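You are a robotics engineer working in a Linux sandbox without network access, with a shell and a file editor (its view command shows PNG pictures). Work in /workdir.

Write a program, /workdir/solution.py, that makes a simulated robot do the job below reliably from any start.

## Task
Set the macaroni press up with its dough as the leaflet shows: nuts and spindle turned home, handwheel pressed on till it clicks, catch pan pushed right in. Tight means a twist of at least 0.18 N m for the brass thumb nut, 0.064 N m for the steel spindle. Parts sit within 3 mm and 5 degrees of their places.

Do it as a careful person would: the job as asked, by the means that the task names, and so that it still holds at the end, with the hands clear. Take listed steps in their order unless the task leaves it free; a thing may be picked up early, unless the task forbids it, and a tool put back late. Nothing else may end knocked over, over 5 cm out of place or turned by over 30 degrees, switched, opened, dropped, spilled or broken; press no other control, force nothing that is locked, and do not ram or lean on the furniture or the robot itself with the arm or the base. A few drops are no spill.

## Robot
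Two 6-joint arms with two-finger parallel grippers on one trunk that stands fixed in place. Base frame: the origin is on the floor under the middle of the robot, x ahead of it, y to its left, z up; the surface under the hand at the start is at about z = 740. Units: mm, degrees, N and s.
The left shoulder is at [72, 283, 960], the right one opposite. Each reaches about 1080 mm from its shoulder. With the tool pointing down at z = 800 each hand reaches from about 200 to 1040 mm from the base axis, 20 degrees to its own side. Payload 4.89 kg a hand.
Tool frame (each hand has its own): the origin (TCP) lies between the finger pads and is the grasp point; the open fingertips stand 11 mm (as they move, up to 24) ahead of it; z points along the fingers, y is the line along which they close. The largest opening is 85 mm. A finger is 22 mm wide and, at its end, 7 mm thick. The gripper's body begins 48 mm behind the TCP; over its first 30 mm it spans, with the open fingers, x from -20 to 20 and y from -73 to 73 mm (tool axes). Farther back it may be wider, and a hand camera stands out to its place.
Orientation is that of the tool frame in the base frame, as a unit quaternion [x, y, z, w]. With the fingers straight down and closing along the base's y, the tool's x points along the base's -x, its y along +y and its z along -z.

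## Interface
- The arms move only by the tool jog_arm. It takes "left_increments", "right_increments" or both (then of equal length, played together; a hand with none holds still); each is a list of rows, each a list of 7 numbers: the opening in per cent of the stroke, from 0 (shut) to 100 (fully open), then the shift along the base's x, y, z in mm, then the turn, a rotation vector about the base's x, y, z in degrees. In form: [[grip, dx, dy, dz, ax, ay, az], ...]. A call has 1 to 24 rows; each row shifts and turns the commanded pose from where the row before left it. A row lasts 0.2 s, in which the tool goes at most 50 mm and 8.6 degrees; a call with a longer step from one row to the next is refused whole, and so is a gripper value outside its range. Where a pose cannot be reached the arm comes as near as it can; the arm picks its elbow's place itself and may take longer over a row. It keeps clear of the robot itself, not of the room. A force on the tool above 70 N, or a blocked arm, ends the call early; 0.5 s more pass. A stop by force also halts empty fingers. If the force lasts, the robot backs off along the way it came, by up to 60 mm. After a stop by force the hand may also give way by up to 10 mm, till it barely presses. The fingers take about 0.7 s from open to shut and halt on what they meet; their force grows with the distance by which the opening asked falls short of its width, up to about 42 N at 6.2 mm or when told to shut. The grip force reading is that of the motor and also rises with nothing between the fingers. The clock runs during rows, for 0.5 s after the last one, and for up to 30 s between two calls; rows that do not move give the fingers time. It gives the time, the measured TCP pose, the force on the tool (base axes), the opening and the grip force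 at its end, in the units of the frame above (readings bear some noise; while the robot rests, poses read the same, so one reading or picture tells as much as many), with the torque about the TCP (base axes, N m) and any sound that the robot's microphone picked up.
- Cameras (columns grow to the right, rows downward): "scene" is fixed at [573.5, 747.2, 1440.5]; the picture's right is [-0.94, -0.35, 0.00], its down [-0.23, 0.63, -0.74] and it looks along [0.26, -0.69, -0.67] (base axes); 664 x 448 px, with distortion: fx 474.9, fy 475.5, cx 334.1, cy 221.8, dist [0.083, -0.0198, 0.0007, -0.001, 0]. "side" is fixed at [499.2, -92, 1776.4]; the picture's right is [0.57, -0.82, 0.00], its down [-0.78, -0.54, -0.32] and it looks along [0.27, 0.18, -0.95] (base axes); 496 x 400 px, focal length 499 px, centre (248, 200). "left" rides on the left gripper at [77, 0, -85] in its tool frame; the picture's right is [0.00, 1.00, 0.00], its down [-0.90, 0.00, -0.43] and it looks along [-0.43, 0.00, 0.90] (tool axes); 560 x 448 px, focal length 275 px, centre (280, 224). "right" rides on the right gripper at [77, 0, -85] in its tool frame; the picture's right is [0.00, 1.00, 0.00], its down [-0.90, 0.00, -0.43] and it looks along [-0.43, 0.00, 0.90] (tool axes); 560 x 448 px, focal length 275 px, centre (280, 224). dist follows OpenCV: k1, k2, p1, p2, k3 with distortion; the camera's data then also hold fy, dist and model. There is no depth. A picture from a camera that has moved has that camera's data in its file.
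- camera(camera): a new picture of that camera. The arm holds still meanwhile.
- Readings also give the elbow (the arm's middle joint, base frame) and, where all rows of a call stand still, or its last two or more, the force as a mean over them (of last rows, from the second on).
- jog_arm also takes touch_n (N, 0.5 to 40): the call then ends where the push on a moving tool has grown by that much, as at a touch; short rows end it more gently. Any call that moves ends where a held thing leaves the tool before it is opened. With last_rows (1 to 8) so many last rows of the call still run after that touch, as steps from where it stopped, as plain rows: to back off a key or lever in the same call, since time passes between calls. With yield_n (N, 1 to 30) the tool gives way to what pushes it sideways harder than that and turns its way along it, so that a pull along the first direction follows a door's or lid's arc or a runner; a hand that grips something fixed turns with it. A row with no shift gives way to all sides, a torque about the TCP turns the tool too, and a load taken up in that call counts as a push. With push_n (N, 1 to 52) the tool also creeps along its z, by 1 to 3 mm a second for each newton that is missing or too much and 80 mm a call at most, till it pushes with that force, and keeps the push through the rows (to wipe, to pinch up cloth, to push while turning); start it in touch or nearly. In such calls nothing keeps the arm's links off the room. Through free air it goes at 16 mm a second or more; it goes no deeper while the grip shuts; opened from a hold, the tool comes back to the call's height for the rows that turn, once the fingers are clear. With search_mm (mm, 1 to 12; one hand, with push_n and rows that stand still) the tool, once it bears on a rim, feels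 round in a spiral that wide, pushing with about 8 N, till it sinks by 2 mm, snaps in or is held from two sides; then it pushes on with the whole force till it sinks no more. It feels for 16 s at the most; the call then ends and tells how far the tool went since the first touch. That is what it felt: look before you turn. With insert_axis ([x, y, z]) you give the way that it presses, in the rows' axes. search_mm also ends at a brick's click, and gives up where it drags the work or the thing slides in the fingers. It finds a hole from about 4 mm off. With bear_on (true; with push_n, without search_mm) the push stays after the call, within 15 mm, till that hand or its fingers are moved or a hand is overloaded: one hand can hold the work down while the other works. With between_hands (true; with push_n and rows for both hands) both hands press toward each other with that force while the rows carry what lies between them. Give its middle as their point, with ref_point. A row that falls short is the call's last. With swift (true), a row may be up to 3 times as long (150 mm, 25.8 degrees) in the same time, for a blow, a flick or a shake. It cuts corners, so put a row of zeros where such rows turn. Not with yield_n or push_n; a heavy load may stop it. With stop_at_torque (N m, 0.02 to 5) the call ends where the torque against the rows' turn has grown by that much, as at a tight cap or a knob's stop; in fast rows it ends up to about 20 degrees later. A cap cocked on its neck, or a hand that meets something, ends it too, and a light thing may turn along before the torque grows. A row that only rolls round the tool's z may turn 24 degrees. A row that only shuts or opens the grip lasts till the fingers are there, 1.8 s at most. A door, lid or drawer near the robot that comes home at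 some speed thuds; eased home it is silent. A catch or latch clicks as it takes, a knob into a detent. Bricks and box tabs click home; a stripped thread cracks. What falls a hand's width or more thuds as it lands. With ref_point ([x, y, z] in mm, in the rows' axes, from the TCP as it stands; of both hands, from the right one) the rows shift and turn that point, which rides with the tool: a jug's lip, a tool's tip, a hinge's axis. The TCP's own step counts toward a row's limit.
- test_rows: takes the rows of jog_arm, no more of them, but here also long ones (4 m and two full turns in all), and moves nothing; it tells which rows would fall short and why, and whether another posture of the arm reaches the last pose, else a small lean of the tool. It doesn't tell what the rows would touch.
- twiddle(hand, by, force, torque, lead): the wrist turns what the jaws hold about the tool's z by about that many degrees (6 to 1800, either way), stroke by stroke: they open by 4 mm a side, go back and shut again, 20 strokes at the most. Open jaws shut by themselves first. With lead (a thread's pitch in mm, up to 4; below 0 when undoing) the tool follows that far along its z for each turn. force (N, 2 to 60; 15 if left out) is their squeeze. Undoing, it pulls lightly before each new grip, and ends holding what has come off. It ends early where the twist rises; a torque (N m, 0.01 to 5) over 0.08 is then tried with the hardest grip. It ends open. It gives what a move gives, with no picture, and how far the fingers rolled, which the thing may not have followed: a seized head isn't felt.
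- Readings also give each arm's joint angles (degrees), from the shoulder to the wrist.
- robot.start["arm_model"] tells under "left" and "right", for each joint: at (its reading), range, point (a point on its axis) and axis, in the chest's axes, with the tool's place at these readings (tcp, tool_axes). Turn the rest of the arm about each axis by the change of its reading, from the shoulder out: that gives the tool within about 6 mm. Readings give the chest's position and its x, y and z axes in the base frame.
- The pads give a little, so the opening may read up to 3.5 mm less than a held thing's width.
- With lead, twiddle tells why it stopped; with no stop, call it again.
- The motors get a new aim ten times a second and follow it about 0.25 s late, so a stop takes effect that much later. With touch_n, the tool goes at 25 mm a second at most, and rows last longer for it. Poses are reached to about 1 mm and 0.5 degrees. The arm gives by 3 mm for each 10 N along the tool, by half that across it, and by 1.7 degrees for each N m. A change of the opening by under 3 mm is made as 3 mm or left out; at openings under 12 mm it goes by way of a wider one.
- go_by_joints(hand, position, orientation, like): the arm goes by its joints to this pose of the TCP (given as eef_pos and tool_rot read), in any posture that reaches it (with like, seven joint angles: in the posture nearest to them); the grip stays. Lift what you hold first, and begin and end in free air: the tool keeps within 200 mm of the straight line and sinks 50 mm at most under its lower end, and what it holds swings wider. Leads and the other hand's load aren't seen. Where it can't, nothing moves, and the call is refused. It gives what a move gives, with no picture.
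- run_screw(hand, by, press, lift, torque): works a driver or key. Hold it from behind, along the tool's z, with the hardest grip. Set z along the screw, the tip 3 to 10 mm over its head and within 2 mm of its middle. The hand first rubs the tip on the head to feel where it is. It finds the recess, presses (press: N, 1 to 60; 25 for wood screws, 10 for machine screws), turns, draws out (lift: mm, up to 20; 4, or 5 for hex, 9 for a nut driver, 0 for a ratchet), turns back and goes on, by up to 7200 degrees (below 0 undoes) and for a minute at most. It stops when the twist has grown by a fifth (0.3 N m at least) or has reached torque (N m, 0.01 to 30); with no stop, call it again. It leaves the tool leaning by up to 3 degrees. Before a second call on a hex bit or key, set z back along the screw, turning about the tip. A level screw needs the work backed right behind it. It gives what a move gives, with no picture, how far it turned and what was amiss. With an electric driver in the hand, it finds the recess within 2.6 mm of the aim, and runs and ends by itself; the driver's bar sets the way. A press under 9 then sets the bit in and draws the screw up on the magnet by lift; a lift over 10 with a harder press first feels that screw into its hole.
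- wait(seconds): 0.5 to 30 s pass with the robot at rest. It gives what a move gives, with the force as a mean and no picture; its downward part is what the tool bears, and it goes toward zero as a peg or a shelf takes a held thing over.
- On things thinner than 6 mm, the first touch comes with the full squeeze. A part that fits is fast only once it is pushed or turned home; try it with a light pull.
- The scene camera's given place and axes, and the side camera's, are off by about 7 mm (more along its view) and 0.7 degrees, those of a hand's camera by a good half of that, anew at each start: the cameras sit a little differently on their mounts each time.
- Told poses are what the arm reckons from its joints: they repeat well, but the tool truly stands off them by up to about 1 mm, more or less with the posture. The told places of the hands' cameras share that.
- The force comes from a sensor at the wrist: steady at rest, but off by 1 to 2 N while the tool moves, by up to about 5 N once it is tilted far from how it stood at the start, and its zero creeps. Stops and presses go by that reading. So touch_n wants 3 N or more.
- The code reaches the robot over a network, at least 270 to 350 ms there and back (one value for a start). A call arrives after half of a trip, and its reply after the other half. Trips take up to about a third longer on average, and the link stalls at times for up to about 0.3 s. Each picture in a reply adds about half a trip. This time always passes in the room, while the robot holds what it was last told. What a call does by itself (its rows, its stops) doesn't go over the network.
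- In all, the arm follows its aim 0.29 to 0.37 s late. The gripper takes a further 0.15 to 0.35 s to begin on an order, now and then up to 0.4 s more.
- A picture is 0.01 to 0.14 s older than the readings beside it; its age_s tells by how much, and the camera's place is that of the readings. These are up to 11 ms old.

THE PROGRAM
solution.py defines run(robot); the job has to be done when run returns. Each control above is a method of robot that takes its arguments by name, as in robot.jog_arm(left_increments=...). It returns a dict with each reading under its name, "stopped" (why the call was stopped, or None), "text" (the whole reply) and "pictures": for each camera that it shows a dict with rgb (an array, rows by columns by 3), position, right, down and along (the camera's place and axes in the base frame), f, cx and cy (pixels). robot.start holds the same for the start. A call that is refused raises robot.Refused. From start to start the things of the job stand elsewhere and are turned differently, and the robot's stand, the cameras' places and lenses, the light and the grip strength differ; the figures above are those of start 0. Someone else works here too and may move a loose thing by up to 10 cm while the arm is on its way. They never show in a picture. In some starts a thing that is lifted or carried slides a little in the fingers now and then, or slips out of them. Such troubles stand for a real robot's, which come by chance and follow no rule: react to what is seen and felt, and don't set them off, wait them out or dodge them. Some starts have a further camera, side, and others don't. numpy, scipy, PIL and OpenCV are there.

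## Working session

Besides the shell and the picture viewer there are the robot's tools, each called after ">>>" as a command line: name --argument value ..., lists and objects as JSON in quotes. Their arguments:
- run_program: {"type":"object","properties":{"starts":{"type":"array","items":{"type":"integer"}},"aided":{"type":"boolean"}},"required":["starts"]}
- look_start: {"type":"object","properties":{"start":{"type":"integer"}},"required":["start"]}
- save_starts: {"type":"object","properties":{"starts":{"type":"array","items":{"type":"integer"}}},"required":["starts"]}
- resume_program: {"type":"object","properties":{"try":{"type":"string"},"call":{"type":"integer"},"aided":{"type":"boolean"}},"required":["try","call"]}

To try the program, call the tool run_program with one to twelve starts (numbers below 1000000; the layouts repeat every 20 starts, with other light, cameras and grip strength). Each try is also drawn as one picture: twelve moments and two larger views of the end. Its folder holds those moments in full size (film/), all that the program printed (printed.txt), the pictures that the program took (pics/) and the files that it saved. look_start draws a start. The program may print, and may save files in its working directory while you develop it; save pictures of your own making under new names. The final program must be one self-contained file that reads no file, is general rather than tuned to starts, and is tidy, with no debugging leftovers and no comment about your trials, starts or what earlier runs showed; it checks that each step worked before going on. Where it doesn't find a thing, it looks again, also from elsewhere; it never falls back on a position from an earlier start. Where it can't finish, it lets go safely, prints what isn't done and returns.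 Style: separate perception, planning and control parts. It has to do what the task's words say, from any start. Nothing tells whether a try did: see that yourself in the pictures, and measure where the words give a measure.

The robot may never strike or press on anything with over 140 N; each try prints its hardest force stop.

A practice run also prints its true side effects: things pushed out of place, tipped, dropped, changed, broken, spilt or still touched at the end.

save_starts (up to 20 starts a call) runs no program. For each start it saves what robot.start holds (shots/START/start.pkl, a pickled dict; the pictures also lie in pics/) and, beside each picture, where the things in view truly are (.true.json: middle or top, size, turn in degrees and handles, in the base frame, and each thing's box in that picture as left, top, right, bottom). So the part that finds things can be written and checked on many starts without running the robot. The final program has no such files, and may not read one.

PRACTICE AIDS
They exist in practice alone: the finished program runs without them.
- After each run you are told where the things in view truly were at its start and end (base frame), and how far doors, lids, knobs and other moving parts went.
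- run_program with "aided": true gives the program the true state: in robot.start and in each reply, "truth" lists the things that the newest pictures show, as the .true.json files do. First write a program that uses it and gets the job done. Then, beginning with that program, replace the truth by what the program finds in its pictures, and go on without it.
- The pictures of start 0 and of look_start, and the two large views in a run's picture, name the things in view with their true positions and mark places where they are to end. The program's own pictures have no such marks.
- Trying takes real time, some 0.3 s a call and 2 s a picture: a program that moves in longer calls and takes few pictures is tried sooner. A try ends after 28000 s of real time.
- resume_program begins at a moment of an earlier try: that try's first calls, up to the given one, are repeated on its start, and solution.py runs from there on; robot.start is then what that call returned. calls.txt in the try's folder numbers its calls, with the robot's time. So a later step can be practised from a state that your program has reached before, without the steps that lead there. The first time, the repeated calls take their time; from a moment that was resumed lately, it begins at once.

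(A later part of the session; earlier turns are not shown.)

>>> run_program --starts '[180,182,185,186,189,191,192,194,195,196]'

```text
start 180: the program ran to its end; ended at 1024 s after 387 calls; force stops 0; side effects: none; picture: runs/030_start180/film.png
truly, at the start (base frame, mm): red press stand middle [702.0, 12.0, 837.0], turned -82.0 degrees; brass macaroni die middle [622.0, 345.0, 757.0], turned 104.0 degrees; steel barrel middle [848.0, 215.0, 786.0], turned -46.0 degrees; pasta dough middle [698.0, 353.0, 776.0], turned -169.0 degrees; white plunger middle [612.0, 240.0, 761.0], turned 141.0 degrees; red press bridge middle [640.0, -209.0, 756.0], turned -88.0 degrees; steel catch pan middle [797.0, 312.0, 759.0], turned -90.0 degrees; brass thumb nut middle [729.0, -139.0, 757.0], turned -78.0 degrees; brass thumb nut middle [739.0, -234.0, 757.0], turned -106.0 degrees; steel spindle middle [811.0, -260.0, 792.0], turned -88.0 degrees; black handwheel middle [863.0, -163.0, 757.0], turned 84.0 degrees; dough board middle [740.0, 260.0, 744.0], turned -90.0 degrees; blue t-shirt middle [747.0, 605.0, 784.0], its own corners (two of the hem, then the upper outer ends) [[859.0, 608.0, 743.0], [745.0, 605.0, 741.0], [847.0, 676.0, 741.0], [823.0, 545.0, 741.0]], the middle of its top edge [624.0, 636.0, 743.0], 12% lying open; fittings board middle [730.0, -207.0, 759.0], turned -88.0 degrees; press leaflet middle [1016.0, 235.0, 873.0], turned -88.0 degrees
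truly, at the end (base frame, mm): red press stand middle [702.0, 12.0, 837.0], turned -82.0 degrees; brass macaroni die middle [722.0, 14.0, 814.0], turned 71.0 degrees; steel barrel middle [722.0, 14.0, 847.0], turned -113.0 degrees; pasta dough middle [724.0, 15.0, 849.0], turned 137.0 degrees; white plunger middle [722.0, 15.0, 891.0], turned 104.0 degrees; red press bridge middle [722.0, 14.0, 915.0], turned -82.0 degrees; steel catch pan middle [705.0, 12.0, 764.0], turned -83.0 degrees; brass thumb nut middle [713.0, 78.0, 930.0], turned 10.0 degrees; brass thumb nut middle [731.0, -49.0, 930.0], turned 26.0 degrees; steel spindle middle [722.0, 14.0, 950.0], turned -105.0 degrees; black handwheel middle [722.0, 14.0, 995.0], turned 118.0 degrees; red napkin middle [719.0, -508.0, 758.0], its own corners [[714.0, -593.0, 741.0], [633.0, -475.0, 741.0], [662.0, -463.0, 741.0], [819.0, -475.0, 741.0]], 29% lying open; blue t-shirt middle [747.0, 605.0, 784.0], its own corners (two of the hem, then the upper outer ends) [[859.0, 608.0, 743.0], [745.0, 605.0, 741.0], [847.0, 676.0, 741.0], [823.0, 545.0, 741.0]], the middle of its top edge [624.0, 636.0, 743.0], 12% lying open

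start 182: the program ran to its end; ended at 862 s after 340 calls; force stops 0; side effects: none; picture: runs/030_start182/film.png
truly, at the start (base frame, mm): red press stand middle [683.0, -131.0, 837.0], turned -164.0 degrees; brass macaroni die middle [592.0, 73.0, 757.0], turned -154.0 degrees; steel barrel middle [791.0, 34.0, 786.0], turned -137.0 degrees; pasta dough middle [649.0, 177.0, 776.0], turned -48.0 degrees; white plunger middle [701.0, 64.0, 763.0], turned -86.0 degrees; red press bridge middle [580.0, -352.0, 756.0], turned 87.0 degrees; steel catch pan middle [764.0, 200.0, 759.0], turned -101.0 degrees; brass thumb nut middle [677.0, -273.0, 757.0], turned -127.0 degrees; brass thumb nut middle [667.0, -424.0, 757.0], turned 137.0 degrees; steel spindle middle [759.0, -413.0, 792.0], turned -89.0 degrees; black handwheel middle [777.0, -342.0, 762.0], turned 97.0 degrees; dough board middle [696.0, 108.0, 744.0], turned -86.0 degrees; fittings board middle [677.0, -360.0, 759.0], turned -89.0 degrees; blue t-shirt middle [697.0, 455.0, 784.0], its own corners (two of the hem, then the upper outer ends) [[809.0, 458.0, 743.0], [695.0, 455.0, 741.0], [797.0, 526.0, 741.0], [773.0, 395.0, 741.0]], the middle of its top edge [574.0, 486.0, 743.0], 12% lying open
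truly, at the end (base frame, mm): red press stand middle [682.0, -131.0, 837.0], turned -163.0 degrees; brass macaroni die middle [688.0, -150.0, 814.0], turned -152.0 degrees; steel barrel middle [688.0, -149.0, 847.0], turned -121.0 degrees; pasta dough middle [689.0, -147.0, 849.0], turned -50.0 degrees; white plunger middle [689.0, -150.0, 891.0], turned -100.0 degrees; red press bridge middle [687.0, -150.0, 915.0], turned -163.0 degrees; steel catch pan middle [683.0, -133.0, 764.0], turned -162.0 degrees; brass thumb nut middle [627.0, -168.0, 930.0], turned -62.0 degrees; brass thumb nut middle [749.0, -132.0, 930.0], turned -112.0 degrees; steel spindle middle [687.0, -150.0, 950.0], turned -126.0 degrees; black handwheel middle [687.0, -150.0, 995.0], turned 84.0 degrees; blue t-shirt middle [697.0, 455.0, 784.0], its own corners (two of the hem, then the upper outer ends) [[809.0, 458.0, 743.0], [695.0, 455.0, 741.0], [797.0, 526.0, 741.0], [773.0, 395.0, 741.0]], the middle of its top edge [574.0, 486.0, 743.0], 12% lying open; fittings board middle [677.0, -360.0, 759.0], turned -89.0 degrees; red napkin middle [669.0, -658.0, 758.0], its own corners [[664.0, -743.0, 741.0], [583.0, -625.0, 741.0], [612.0, -613.0, 741.0], [769.0, -625.0, 741.0]], 29% lying open

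start 185: the program ran to its end; ended at 1007 s after 392 calls; force stops 0; side effects: none; picture: runs/030_start185/film.png
truly, at the start (base frame, mm): red press stand middle [678.0, 22.0, 837.0], turned 173.0 degrees; brass macaroni die middle [510.0, 188.0, 755.0], turned -119.0 degrees; steel barrel middle [744.0, 217.0, 786.0], turned 134.0 degrees; pasta dough middle [541.0, 414.0, 764.0], turned 2.0 degrees; white plunger middle [638.0, 214.0, 763.0], turned -90.0 degrees; red press bridge middle [536.0, -168.0, 756.0], turned -79.0 degrees; steel catch pan middle [673.0, 363.0, 757.0], turned -103.0 degrees; brass thumb nut middle [631.0, -141.0, 757.0], turned -176.0 degrees; brass thumb nut middle [599.0, -296.0, 757.0], turned -27.0 degrees; steel spindle middle [718.0, -279.0, 792.0], turned -94.0 degrees; black handwheel middle [763.0, -171.0, 762.0], turned -63.0 degrees; dough board middle [636.0, 259.0, 744.0], turned -90.0 degrees; fittings board middle [641.0, -219.0, 759.0], turned -94.0 degrees; press leaflet middle [919.0, 244.0, 873.0], turned -87.0 degrees; blue t-shirt middle [648.0, 604.0, 784.0], its own corners (two of the hem, then the upper outer ends) [[759.0, 608.0, 743.0], [645.0, 605.0, 741.0], [748.0, 675.0, 741.0], [723.0, 545.0, 741.0]], the middle of its top edge [525.0, 636.0, 743.0], 12% lying open
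truly, at the end (base frame, mm): red press stand middle [678.0, 22.0, 837.0], turned 173.0 degrees; brass macaroni die middle [676.0, 2.0, 814.0], turned -173.0 degrees; steel barrel middle [675.0, 1.0, 847.0], turned 127.0 degrees; pasta dough middle [677.0, 0.0, 849.0], turned -35.0 degrees; white plunger middle [676.0, 1.0, 891.0], turned -103.0 degrees; red press bridge middle [676.0, 2.0, 915.0], turned -7.0 degrees; steel catch pan middle [678.0, 19.0, 764.0], turned 174.0 degrees; brass thumb nut middle [739.0, -6.0, 930.0], turned -88.0 degrees; brass thumb nut middle [612.0, 10.0, 930.0], turned 109.0 degrees; steel spindle middle [676.0, 2.0, 950.0], turned -150.0 degrees; black handwheel middle [676.0, 2.0, 995.0], turned -56.0 degrees; red napkin middle [619.0, -509.0, 758.0], its own corners [[614.0, -594.0, 741.0], [532.0, -475.0, 741.0], [562.0, -463.0, 741.0], [718.0, -476.0, 741.0]], 29% lying open; blue t-shirt middle [648.0, 604.0, 784.0], its own corners (two of the hem, then the upper outer ends) [[759.0, 608.0, 743.0], [645.0, 605.0, 741.0], [748.0, 675.0, 741.0], [723.0, 545.0, 741.0]], the middle of its top edge [525.0, 636.0, 743.0], 12% lying open; dough board middle [636.0, 259.0, 744.0], turned -90.0 degrees; fittings board middle [641.0, -219.0, 759.0], turned -94.0 degrees

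start 186: the program ran to its end; ended at 1197 s after 462 calls; force stops 0; side effects: none; picture: runs/030_start186/film.png
truly, at the start (base frame, mm): red press stand middle [638.0, -129.0, 837.0], turned 177.0 degrees; brass macaroni die middle [521.0, 73.0, 757.0], turned 28.0 degrees; steel barrel middle [756.0, 32.0, 784.0], turned 26.0 degrees; pasta dough middle [522.0, 266.0, 764.0], turned -154.0 degrees; white plunger middle [636.0, 35.0, 763.0], turned -75.0 degrees; red press bridge middle [548.0, -369.0, 756.0], turned -82.0 degrees; steel catch pan middle [744.0, 207.0, 759.0], turned 3.0 degrees; brass thumb nut middle [631.0, -276.0, 757.0], turned -16.0 degrees; brass thumb nut middle [627.0, -399.0, 757.0], turned -82.0 degrees; steel spindle middle [723.0, -401.0, 792.0], turned -82.0 degrees; black handwheel middle [736.0, -326.0, 762.0], turned 145.0 degrees; fittings board middle [637.0, -357.0, 759.0], turned -82.0 degrees; red napkin middle [619.0, -658.0, 758.0], its own corners [[614.0, -743.0, 741.0], [533.0, -625.0, 741.0], [562.0, -613.0, 741.0], [719.0, -625.0, 741.0]], 29% lying open; dough board middle [640.0, 110.0, 744.0], turned -90.0 degrees; blue t-shirt middle [647.0, 455.0, 784.0], its own corners (two of the hem, then the upper outer ends) [[759.0, 458.0, 743.0], [645.0, 455.0, 741.0], [747.0, 526.0, 741.0], [723.0, 395.0, 741.0]], the middle of its top edge [524.0, 486.0, 743.0], 12% lying open; press leaflet middle [916.0, 84.0, 873.0], turned -89.0 degrees
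truly, at the end (base frame, mm): red press stand middle [638.0, -130.0, 837.0], turned 177.0 degrees; brass macaroni die middle [637.0, -150.0, 814.0], turned -26.0 degrees; steel barrel middle [637.0, -150.0, 847.0], turned 31.0 degrees; pasta dough middle [637.0, -152.0, 849.0], turned -172.0 degrees; white plunger middle [637.0, -149.0, 891.0], turned -78.0 degrees; red press bridge middle [637.0, -150.0, 915.0], turned -3.0 degrees; steel catch pan middle [639.0, -132.0, 764.0], turned 177.0 degrees; brass thumb nut middle [701.0, -153.0, 930.0], turned 38.0 degrees; brass thumb nut middle [573.0, -146.0, 930.0], turned 55.0 degrees; steel spindle middle [637.0, -150.0, 950.0], turned -145.0 degrees; black handwheel middle [637.0, -150.0, 995.0], turned 126.0 degrees; blue t-shirt middle [647.0, 455.0, 784.0], its own corners (two of the hem, then the upper outer ends) [[759.0, 458.0, 743.0], [645.0, 455.0, 741.0], [747.0, 526.0, 741.0], [723.0, 395.0, 741.0]], the middle of its top edge [524.0, 486.0, 743.0], 12% lying open; fittings board middle [637.0, -357.0, 759.0], turned -82.0 degrees; red napkin middle [619.0, -658.0, 758.0], its own corners [[614.0, -743.0, 741.0], [533.0, -625.0, 741.0], [562.0, -613.0, 741.0], [719.0, -625.0, 741.0]], 29% lying open
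truly, parts that move: brown carton left bottom flap turns from 90 (shut) to 0 (open) degrees: 0 at the start, 0 to 0 on the way, 0 at the end; brown carton left top flap turns from 90 (shut) to 0 (open) degrees: 0 at the start, 0 to 0 on the way, 0 at the end; brown carton left wall turns from 90 (shut) to 0 (open) degrees: 2 at the start, 2 to 2 on the way, 2 at the end
die: stopped in row 6 (left hand): the held thing left the tool; the commanded pose is now the measured one
die: stopped in row 10 (left hand): the held thing left the tool; the commanded pose is now the measured one
die: it was moved
pan: it meets the press

start 189: the program ran to its end; ended at 1151 s after 445 calls; force stops 0; side effects: none; picture: runs/030_start189/film.png
truly, at the start (base frame, mm): red press stand middle [640.0, 25.0, 837.0], turned -90.0 degrees; brass macaroni die middle [551.0, 278.0, 757.0], turned 141.0 degrees; steel barrel middle [754.0, 173.0, 783.0], turned -163.0 degrees; pasta dough middle [560.0, 412.0, 764.0], turned 155.0 degrees; white plunger middle [642.0, 215.0, 763.0], turned -90.0 degrees; red press bridge middle [521.0, -180.0, 756.0], turned 126.0 degrees; steel catch pan middle [723.0, 330.0, 759.0], turned -73.0 degrees; brass thumb nut middle [692.0, -222.0, 757.0], turned -152.0 degrees; brass thumb nut middle [628.0, -303.0, 757.0], turned 0.0 degrees; steel spindle middle [723.0, -273.0, 792.0], turned -87.0 degrees; black handwheel middle [772.0, -154.0, 758.0], turned 32.0 degrees; fittings board middle [640.0, -222.0, 759.0], turned -87.0 degrees; dough board middle [640.0, 260.0, 744.0], turned -90.0 degrees; red napkin middle [619.0, -509.0, 758.0], its own corners [[614.0, -594.0, 741.0], [532.0, -475.0, 741.0], [562.0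, -463.0, 741.0], [718.0, -476.0, 741.0]], 29% lying open; blue t-shirt middle [648.0, 604.0, 784.0], its own corners (two of the hem, then the upper outer ends) [[759.0, 608.0, 743.0], [645.0, 605.0, 741.0], [748.0, 675.0, 741.0], [723.0, 545.0, 741.0]], the middle of its top edge [525.0, 636.0, 743.0], 12% lying open; press leaflet middle [919.0, 187.0, 873.0], turned -93.0 degrees
truly, at the end (base frame, mm): red press stand middle [640.0, 25.0, 837.0], turned -90.0 degrees; brass macaroni die middle [659.0, 24.0, 814.0], turned 127.0 degrees; steel barrel middle [659.0, 24.0, 847.0], turned 139.0 degrees; pasta dough middle [660.0, 23.0, 849.0], turned -38.0 degrees; white plunger middle [659.0, 23.0, 891.0], turned -136.0 degrees; red press bridge middle [659.0, 24.0, 915.0], turned -90.0 degrees; steel catch pan middle [642.0, 25.0, 764.0], turned -89.0 degrees; brass thumb nut middle [660.0, -39.0, 930.0], turned 31.0 degrees; brass thumb nut middle [660.0, 89.0, 930.0], turned 120.0 degrees; steel spindle middle [659.0, 24.0, 950.0], turned -111.0 degrees; black handwheel middle [659.0, 24.0, 995.0], turned 26.0 degrees; red napkin middle [619.0, -509.0, 758.0], its own corners [[614.0, -594.0, 741.0], [532.0, -475.0, 741.0], [562.0, -463.0, 741.0], [718.0, -476.0, 741.0]], 29% lying open; blue t-shirt middle [648.0, 604.0, 784.0], its own corners (two of the hem, then the upper outer ends) [[759.0, 608.0, 743.0], [645.0, 605.0, 741.0], [748.0, 675.0, 741.0], [723.0, 545.0, 741.0]], the middle of its top edge [525.0, 636.0, 743.0], 12% lying open; dough board middle [640.0, 260.0, 744.0], turned -90.0 degrees; fittings board middle [640.0, -222.0, 759.0], turned -87.0 degrees
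plunger: the fingers missed it

start 191: the program ran to its end; ended at 1337 s after 522 calls; force stops 0; side effects: none; picture: runs/030_start191/film.png
truly, at the start (base frame, mm): red press stand middle [681.0, -29.0, 837.0], turned 168.0 degrees; brass macaroni die middle [587.0, 138.0, 757.0], turned 140.0 degrees; steel barrel middle [775.0, 165.0, 786.0], turned -90.0 degrees; pasta dough middle [599.0, 366.0, 764.0], turned 5.0 degrees; white plunger middle [693.0, 142.0, 763.0], turned -143.0 degrees; red press bridge middle [598.0, -253.0, 756.0], turned -93.0 degrees; steel catch pan middle [747.0, 262.0, 759.0], turned -90.0 degrees; brass thumb nut middle [718.0, -205.0, 757.0], turned 70.0 degrees; brass thumb nut middle [685.0, -362.0, 750.0], turned -115.0 degrees; steel spindle middle [764.0, -317.0, 792.0], turned -93.0 degrees; black handwheel middle [808.0, -228.0, 762.0], turned 166.0 degrees; dough board middle [690.0, 210.0, 744.0], turned -90.0 degrees; fittings board middle [688.0, -257.0, 759.0], turned -93.0 degrees; press leaflet middle [951.0, 131.0, 873.0], turned -88.0 degrees; blue t-shirt middle [698.0, 554.0, 784.0], its own corners (two of the hem, then the upper outer ends) [[809.0, 558.0, 743.0], [695.0, 555.0, 741.0], [798.0, 625.0, 741.0], [773.0, 495.0, 741.0]], the middle of its top edge [575.0, 586.0, 743.0], 12% lying open; red napkin middle [669.0, -559.0, 758.0], its own corners [[664.0, -644.0, 741.0], [582.0, -525.0, 741.0], [612.0, -513.0, 741.0], [768.0, -526.0, 741.0]], 29% lying open
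truly, at the end (base frame, mm): red press stand middle [681.0, -28.0, 837.0], turned 168.0 degrees; brass macaroni die middle [677.0, -47.0, 814.0], turned 145.0 degrees; steel barrel middle [676.0, -47.0, 847.0], turned -108.0 degrees; pasta dough middle [678.0, -48.0, 849.0], turned -65.0 degrees; white plunger middle [677.0, -48.0, 891.0], turned -156.0 degrees; red press bridge middle [676.0, -48.0, 915.0], turned 168.0 degrees; steel catch pan middle [681.0, -31.0, 764.0], turned 168.0 degrees; brass thumb nut middle [739.0, -62.0, 930.0], turned 179.0 degrees; brass thumb nut middle [614.0, -34.0, 930.0], turned 142.0 degrees; steel spindle middle [676.0, -48.0, 950.0], turned -159.0 degrees; black handwheel middle [676.0, -48.0, 995.0], turned -177.0 degrees; blue t-shirt middle [698.0, 554.0, 784.0], its own corners (two of the hem, then the upper outer ends) [[809.0, 558.0, 743.0], [695.0, 555.0, 741.0], [798.0, 625.0, 741.0], [773.0, 495.0, 741.0]], the middle of its top edge [575.0, 586.0, 743.0], 12% lying open; red napkin middle [669.0, -559.0, 758.0], its own corners [[664.0, -644.0, 741.0], [582.0, -525.0, 741.0], [612.0, -513.0, 741.0], [768.0, -526.0, 741.0]], 29% lying open; fittings board middle [688.0, -257.0, 759.0], turned -93.0 degrees; dough board middle [690.0, 210.0, 744.0], turned -90.0 degrees
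barrel: stopped in row 8 (left hand): the held thing left the tool; the commanded pose is now the measured one
nut: stopped in row 5 (right hand): the held thing left the tool; the commanded pose is now the measured one
nut: stopped in row 11 (right hand): the held thing left the tool; the commanded pose is now the measured one
nut: stopped in row 14 (right hand): the held thing left the tool; the commanded pose is now the measured one

start 192: the program ran to its end; ended at 908 s after 350 calls; force stops 0; side effects: none; picture: runs/030_start192/film.png
truly, at the start (base frame, mm): red press stand middle [650.0, -37.0, 837.0], turned -158.0 degrees; brass macaroni die middle [615.0, 170.0, 757.0], turned -75.0 degrees; steel barrel middle [781.0, 166.0, 786.0], turned -145.0 degrees; pasta dough middle [578.0, 263.0, 776.0], turned -168.0 degrees; white plunger middle [690.0, 152.0, 763.0], turned -3.0 degrees; red press bridge middle [562.0, -208.0, 756.0], turned 9.0 degrees; steel catch pan middle [742.0, 307.0, 759.0], turned -109.0 degrees; brass thumb nut middle [709.0, -234.0, 757.0], turned -28.0 degrees; brass thumb nut middle [661.0, -341.0, 757.0], turned 111.0 degrees; steel spindle middle [762.0, -325.0, 792.0], turned -91.0 degrees; black handwheel middle [792.0, -242.0, 762.0], turned 13.0 degrees; fittings board middle [684.0, -268.0, 759.0], turned -91.0 degrees; dough board middle [686.0, 230.0, 744.0], turned -89.0 degrees; blue t-shirt middle [698.0, 554.0, 784.0], its own corners (two of the hem, then the upper outer ends) [[809.0, 558.0, 743.0], [695.0, 555.0, 741.0], [798.0, 625.0, 741.0], [773.0, 495.0, 741.0]], the middle of its top edge [575.0, 586.0, 743.0], 12% lying open
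truly, at the end (base frame, mm): red press stand middle [650.0, -37.0, 837.0], turned -158.0 degrees; brass macaroni die middle [658.0, -55.0, 814.0], turned -62.0 degrees; steel barrel middle [658.0, -55.0, 847.0], turned -124.0 degrees; pasta dough middle [660.0, -56.0, 849.0], turned -178.0 degrees; white plunger middle [657.0, -55.0, 891.0], turned -11.0 degrees; red press bridge middle [657.0, -56.0, 915.0], turned 22.0 degrees; steel catch pan middle [651.0, -39.0, 764.0], turned -157.0 degrees; brass thumb nut middle [717.0, -31.0, 930.0], turned 93.0 degrees; brass thumb nut middle [598.0, -79.0, 930.0], turned -136.0 degrees; steel spindle middle [657.0, -56.0, 950.0], turned -126.0 degrees; black handwheel middle [657.0, -56.0, 995.0], turned 20.0 degrees; blue t-shirt middle [698.0, 554.0, 784.0], its own corners (two of the hem, then the upper outer ends) [[809.0, 558.0, 743.0], [695.0, 555.0, 741.0], [798.0, 625.0, 741.0], [773.0, 495.0, 741.0]], the middle of its top edge [575.0, 586.0, 743.0], 12% lying open; red napkin middle [669.0, -559.0, 758.0], its own corners [[664.0, -644.0, 741.0], [582.0, -525.0, 741.0], [612.0, -513.0, 741.0], [768.0, -526.0, 741.0]], 29% lying open; fittings board middle [684.0, -268.0, 759.0], turned -91.0 degrees; dough board middle [686.0, 230.0, 744.0], turned -89.0 degrees

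start 194: the program ran to its end; ended at 1066 s after 420 calls; force stops 0; side effects: none; picture: runs/030_start194/film.png
truly, at the start (base frame, mm): red press stand middle [644.0, 62.0, 837.0], turned -22.0 degrees; brass macaroni die middle [599.0, 246.0, 757.0], turned 163.0 degrees; steel barrel middle [802.0, 242.0, 786.0], turned -128.0 degrees; pasta dough middle [539.0, 453.0, 764.0], turned -146.0 degrees; white plunger middle [661.0, 368.0, 763.0], turned 60.0 degrees; red press bridge middle [600.0, -160.0, 756.0], turned -90.0 degrees; steel catch pan middle [782.0, 374.0, 759.0], turned -55.0 degrees; brass thumb nut middle [707.0, -97.0, 757.0], turned -120.0 degrees; brass thumb nut middle [616.0, -289.0, 748.0], turned -48.0 degrees; steel spindle middle [770.0, -215.0, 792.0], turned -90.0 degrees; black handwheel middle [801.0, -140.0, 762.0], turned -79.0 degrees; dough board middle [690.0, 310.0, 744.0], turned -90.0 degrees; blue t-shirt middle [698.0, 654.0, 784.0], its own corners (two of the hem, then the upper outer ends) [[809.0, 658.0, 743.0], [695.0, 655.0, 741.0], [798.0, 725.0, 741.0], [773.0, 595.0, 741.0]], the middle of its top edge [575.0, 686.0, 743.0], 12% lying open; press leaflet middle [957.0, 276.0, 873.0], turned -90.0 degrees; fittings board middle [690.0, -160.0, 759.0], turned -90.0 degrees; red napkin middle [669.0, -459.0, 758.0], its own corners [[664.0, -544.0, 741.0], [582.0, -425.0, 741.0], [612.0, -413.0, 741.0], [768.0, -426.0, 741.0]], 29% lying open
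truly, at the end (base frame, mm): red press stand middle [643.0, 63.0, 837.0], turned -21.0 degrees; brass macaroni die middle [649.0, 82.0, 814.0], turned -143.0 degrees; steel barrel middle [650.0, 81.0, 847.0], turned -149.0 degrees; pasta dough middle [650.0, 81.0, 849.0], turned -87.0 degrees; white plunger middle [650.0, 81.0, 891.0], turned 38.0 degrees; red press bridge middle [649.0, 82.0, 915.0], turned 158.0 degrees; steel catch pan middle [643.0, 65.0, 764.0], turned -23.0 degrees; brass thumb nut middle [590.0, 105.0, 930.0], turned 33.0 degrees; brass thumb nut middle [709.0, 58.0, 930.0], turned 94.0 degrees; steel spindle middle [649.0, 82.0, 950.0], turned -100.0 degrees; black handwheel middle [649.0, 82.0, 995.0], turned -73.0 degrees; red napkin middle [669.0, -459.0, 758.0], its own corners [[664.0, -544.0, 741.0], [582.0, -425.0, 741.0], [612.0, -413.0, 741.0], [768.0, -426.0, 741.0]], 29% lying open; dough board middle [690.0, 310.0, 744.0], turned -90.0 degrees; blue t-shirt middle [698.0, 654.0, 784.0], its own corners (two of the hem, then the upper outer ends) [[809.0, 658.0, 743.0], [695.0, 655.0, 741.0], [798.0, 725.0, 741.0], [773.0, 595.0, 741.0]], the middle of its top edge [575.0, 686.0, 743.0], 12% lying open
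nut: stopped in row 5 (right hand): the held thing left the tool; the commanded pose is now the measured one

start 195: the program ran to its end; ended at 965 s after 345 calls; force stops 0; side effects: none; picture: runs/030_start195/film.png
truly, at the start (base frame, mm): red press stand middle [600.0, -32.0, 837.0], turned -164.0 degrees; brass macaroni die middle [616.0, 135.0, 757.0], turned -78.0 degrees; steel barrel middle [788.0, 184.0, 786.0], turned 92.0 degrees; pasta dough middle [610.0, 244.0, 776.0], turned 22.0 degrees; white plunger middle [692.0, 165.0, 763.0], turned -90.0 degrees; red press bridge middle [562.0, -262.0, 755.0], turned 48.0 degrees; steel catch pan middle [730.0, 297.0, 759.0], turned -116.0 degrees; brass thumb nut middle [668.0, -200.0, 757.0], turned 12.0 degrees; brass thumb nut middle [691.0, -332.0, 757.0], turned 119.0 degrees; steel spindle middle [770.0, -315.0, 792.0], turned -90.0 degrees; black handwheel middle [766.0, -178.0, 762.0], turned -126.0 degrees; dough board middle [690.0, 210.0, 744.0], turned -90.0 degrees; fittings board middle [690.0, -260.0, 759.0], turned -90.0 degrees; blue t-shirt middle [698.0, 554.0, 784.0], its own corners (two of the hem, then the upper outer ends) [[809.0, 558.0, 743.0], [695.0, 555.0, 741.0], [798.0, 625.0, 741.0], [773.0, 495.0, 741.0]], the middle of its top edge [575.0, 586.0, 743.0], 12% lying open; press leaflet middle [953.0, 131.0, 873.0], turned -89.0 degrees
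truly, at the end (base frame, mm): red press stand middle [600.0, -31.0, 837.0], turned -163.0 degrees; brass macaroni die middle [605.0, -50.0, 814.0], turned -76.0 degrees; steel barrel middle [606.0, -50.0, 847.0], turned 104.0 degrees; pasta dough middle [606.0, -49.0, 849.0], turned 9.0 degrees; white plunger middle [606.0, -51.0, 891.0], turned -107.0 degrees; red press bridge middle [605.0, -50.0, 915.0], turned 17.0 degrees; steel catch pan middle [601.0, -33.0, 764.0], turned -162.0 degrees; brass thumb nut middle [667.0, -32.0, 930.0], turned 103.0 degrees; brass thumb nut middle [544.0, -69.0, 930.0], turned -130.0 degrees; steel spindle middle [605.0, -50.0, 950.0], turned -126.0 degrees; black handwheel middle [605.0, -50.0, 995.0], turned -124.0 degrees; blue t-shirt middle [698.0, 554.0, 784.0], its own corners (two of the hem, then the upper outer ends) [[809.0, 558.0, 743.0], [695.0, 555.0, 741.0], [798.0, 625.0, 741.0], [773.0, 495.0, 741.0]], the middle of its top edge [575.0, 586.0, 743.0], 12% lying open; red napkin middle [669.0, -559.0, 758.0], its own corners [[664.0, -644.0, 741.0], [582.0, -525.0, 741.0], [612.0, -513.0, 741.0], [768.0, -526.0, 741.0]], 29% lying open; fittings board middle [690.0, -260.0, 759.0], turned -90.0 degrees; dough board middle [690.0, 210.0, 744.0], turned -90.0 degrees

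start 196: the program ran to its end; ended at 1163 s after 450 calls; force stops 0; side effects: none; picture: runs/030_start196/film.png
truly, at the start (base frame, mm): red press stand middle [554.0, 99.0, 837.0], turned 171.0 degrees; brass macaroni die middle [475.0, 253.0, 757.0], turned 64.0 degrees; steel barrel middle [685.0, 257.0, 786.0], turned -9.0 degrees; pasta dough middle [488.0, 400.0, 776.0], turned -46.0 degrees; white plunger middle [592.0, 265.0, 763.0], turned -90.0 degrees; red press bridge middle [464.0, -111.0, 755.0], turned 29.0 degrees; steel catch pan middle [636.0, 393.0, 759.0], turned 91.0 degrees; brass thumb nut middle [605.0, -68.0, 757.0], turned 137.0 degrees; brass thumb nut middle [558.0, -235.0, 757.0], turned 88.0 degrees; steel spindle middle [659.0, -217.0, 792.0], turned -97.0 degrees; black handwheel middle [633.0, -156.0, 762.0], turned -79.0 degrees; fittings board middle [585.0, -153.0, 759.0], turned -97.0 degrees; dough board middle [590.0, 310.0, 744.0], turned -90.0 degrees; blue t-shirt middle [598.0, 654.0, 784.0], its own corners (two of the hem, then the upper outer ends) [[709.0, 658.0, 743.0], [595.0, 655.0, 741.0], [698.0, 725.0, 741.0], [673.0, 595.0, 741.0]], the middle of its top edge [475.0, 686.0, 743.0], 12% lying open; press leaflet middle [868.0, 243.0, 873.0], turned -86.0 degrees
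truly, at the end (base frame, mm): red press stand middle [554.0, 99.0, 837.0], turned 171.0 degrees; brass macaroni die middle [550.0, 79.0, 814.0], turned 84.0 degrees; steel barrel middle [550.0, 79.0, 847.0], turned -18.0 degrees; pasta dough middle [548.0, 77.0, 849.0], turned -87.0 degrees; white plunger middle [550.0, 80.0, 891.0], turned -114.0 degrees; red press bridge middle [551.0, 79.0, 915.0], turned -9.0 degrees; steel catch pan middle [554.0, 96.0, 764.0], turned 172.0 degrees; brass thumb nut middle [487.0, 89.0, 930.0], turned -85.0 degrees; brass thumb nut middle [614.0, 69.0, 930.0], turned -113.0 degrees; steel spindle middle [551.0, 79.0, 950.0], turned -89.0 degrees; black handwheel middle [551.0, 79.0, 995.0], turned -59.0 degrees; red napkin middle [569.0, -459.0, 758.0], its own corners [[564.0, -544.0, 741.0], [482.0, -425.0, 741.0], [512.0, -413.0, 741.0], [668.0, -426.0, 741.0]], 29% lying open; dough board middle [590.0, 310.0, 744.0], turned -90.0 degrees; blue t-shirt middle [598.0, 654.0, 784.0], its own corners (two of the hem, then the upper outer ends) [[709.0, 658.0, 743.0], [595.0, 655.0, 741.0], [698.0, 725.0, 741.0], [673.0, 595.0, 741.0]], the middle of its top edge [475.0, 686.0, 743.0], 12% lying open; fittings board middle [585.0, -153.0, 759.0], turned -97.0 degrees
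die: stopped in row 5 (left hand): the held thing left the tool; the commanded pose is now the measured one
dough: stopped in row 11 (left hand): the held thing left the tool; the commanded pose is now the measured one
handwheel: the fingers missed it
```

```bash
cd /workdir && cp -r src src_v5; for r in runs/030_*; do echo $r; grep -E "screw height|== .*done|snap|click|crack|thud" $r/log.txt | awk '/screw height/{last=$0; next} /== (nut|spindle): done/{print "   ",$0, "|", last; next} /snap|click|crack|thud/{print "   ", substr($0,1,8), substr($0,length($0)-60)}' | cut -c1-150; done
```

```text
runs/030_start180
     532.8 == nut: done |  528.9  screw height -0.0 twist 0.27 []
     691.1 == nut: done |  687.2  screw height 0.2 twist 0.29 []
     804.2 == spindle: done |  800.3  screw height 0.0 twist 0.11 []
     908.9    1014.5] roll1 w55.6/0 ff45.5 F[-3.9 -4.1 35.2] Mz-0.02  snap
runs/030_start182
     454.3 == nut: done |  450.6  screw height -0.3 twist 0.36 []
     608.1 == nut: done |  604.5  screw height -0.3 twist 0.30 []
     716.2 == spindle: done |  712.6  screw height 0.1 twist 0.11 []
     756.0    1013.5] roll-5 w55.7/0 ff45.4 F[-4.9 -1.6 26.1] Mz0.05  snap
runs/030_start185
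     580.0 == nut: done |  576.2  screw height 0.5 twist 0.26 []
     730.8 == nut: done |  727.1  screw height -0.2 twist 0.26 []
     837.9 == spindle: done |  833.9  screw height 0.5 twist 0.11 []
     875.9   2 1013.1] roll1 w55.5/0 ff34.5 F[-1.7 -1.9 17.5] Mz0.02  snap
runs/030_start186
     718.2 == nut: done |  714.3  screw height -0.1 twist 0.27 []
     876.8 == nut: done |  873.1  screw height -0.1 twist 0.29 []
    1012.0 == spindle: done | 1008.1  screw height 0.5 twist 0.12 []
    1053.9   8 1014.1] roll1 w55.7/0 ff50.1 F[-5.1 -1.8 34.6] Mz0.01  snap
runs/030_start189
     651.4 == nut: done |  647.5  screw height -0.0 twist 0.29 []
     816.8 == nut: done |  812.9  screw height -0.6 twist 0.27 []
     929.8 == spindle: done |  926.0  screw height 0.0 twist 0.12 []
    1036.8    1013.4] roll-4 w55.6/0 ff35.7 F[-7.4 -3.8 35.7] Mz0.05  snap
runs/030_start191
     143.0   eft the tool; the commanded pose is now the measured one thud
     565.6   e tool; the commanded pose is now the measured one thud, thud
     897.2 == nut: done |  893.5  screw height 0.2 twist 0.28 []
    1048.7 == nut: done | 1045.0  screw height 0.5 twist 0.28 []
    1184.7 == spindle: done | 1181.0  screw height -0.3 twist 0.12 []
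    1225.8   4 1012.5] roll3 w55.7/0 ff30.0 F[-6.6 -7.9 26.6] Mz0.01  snap
runs/030_start192
     484.0 == nut: done |  480.1  screw height -0.3 twist 0.33 []
     635.2 == nut: done |  631.4  screw height -0.2 twist 0.29 []
     754.3 == spindle: done |  750.5  screw height -0.1 twist 0.11 []
     796.4   1013.1] roll-2 w55.9/0 ff43.8 F[-5.7 -4.3 26.4] Mz-0.02  snap
runs/030_start194
     567.9 == nut: done |  564.0  screw height 0.3 twist 0.46 []
     769.2 == nut: done |  765.5  screw height 2.5 twist 0.30 []
     958.2 == spindle: done |  954.5  screw height -0.5 twist 0.11 []
     997.9   .  1013.8] roll6 w55.7/0 ff38.8 F[-2.2 -1.7 26.2] Mz0.0  snap
runs/030_start195
     483.6 == nut: done |  479.6  screw height 0.6 twist 0.36 []
     634.8 == nut: done |  630.8  screw height 2.6 twist 0.39 []
     790.1 == spindle: done |  786.2  screw height -0.3 twist 0.11 []
     850.4    1013.6] roll5 w55.6/0 ff34.0 F[-7.  12.5 26.6] Mz-0.01  snap
runs/030_start196
     232.8   eft the tool; the commanded pose is now the measured one thud
     661.5 == nut: done |  657.7  screw height -0.9 twist 0.32 []
     822.2 == nut: done |  818.4  screw height -0.3 twist 0.26 []
     967.7 == spindle: done |  963.9  screw height -0.0 twist 0.11 []
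    1045.7    1014.3] roll-2 w55.6/0 ff53.7 F[-1.6 -3.6 35.9] Mz0.04  snap
```

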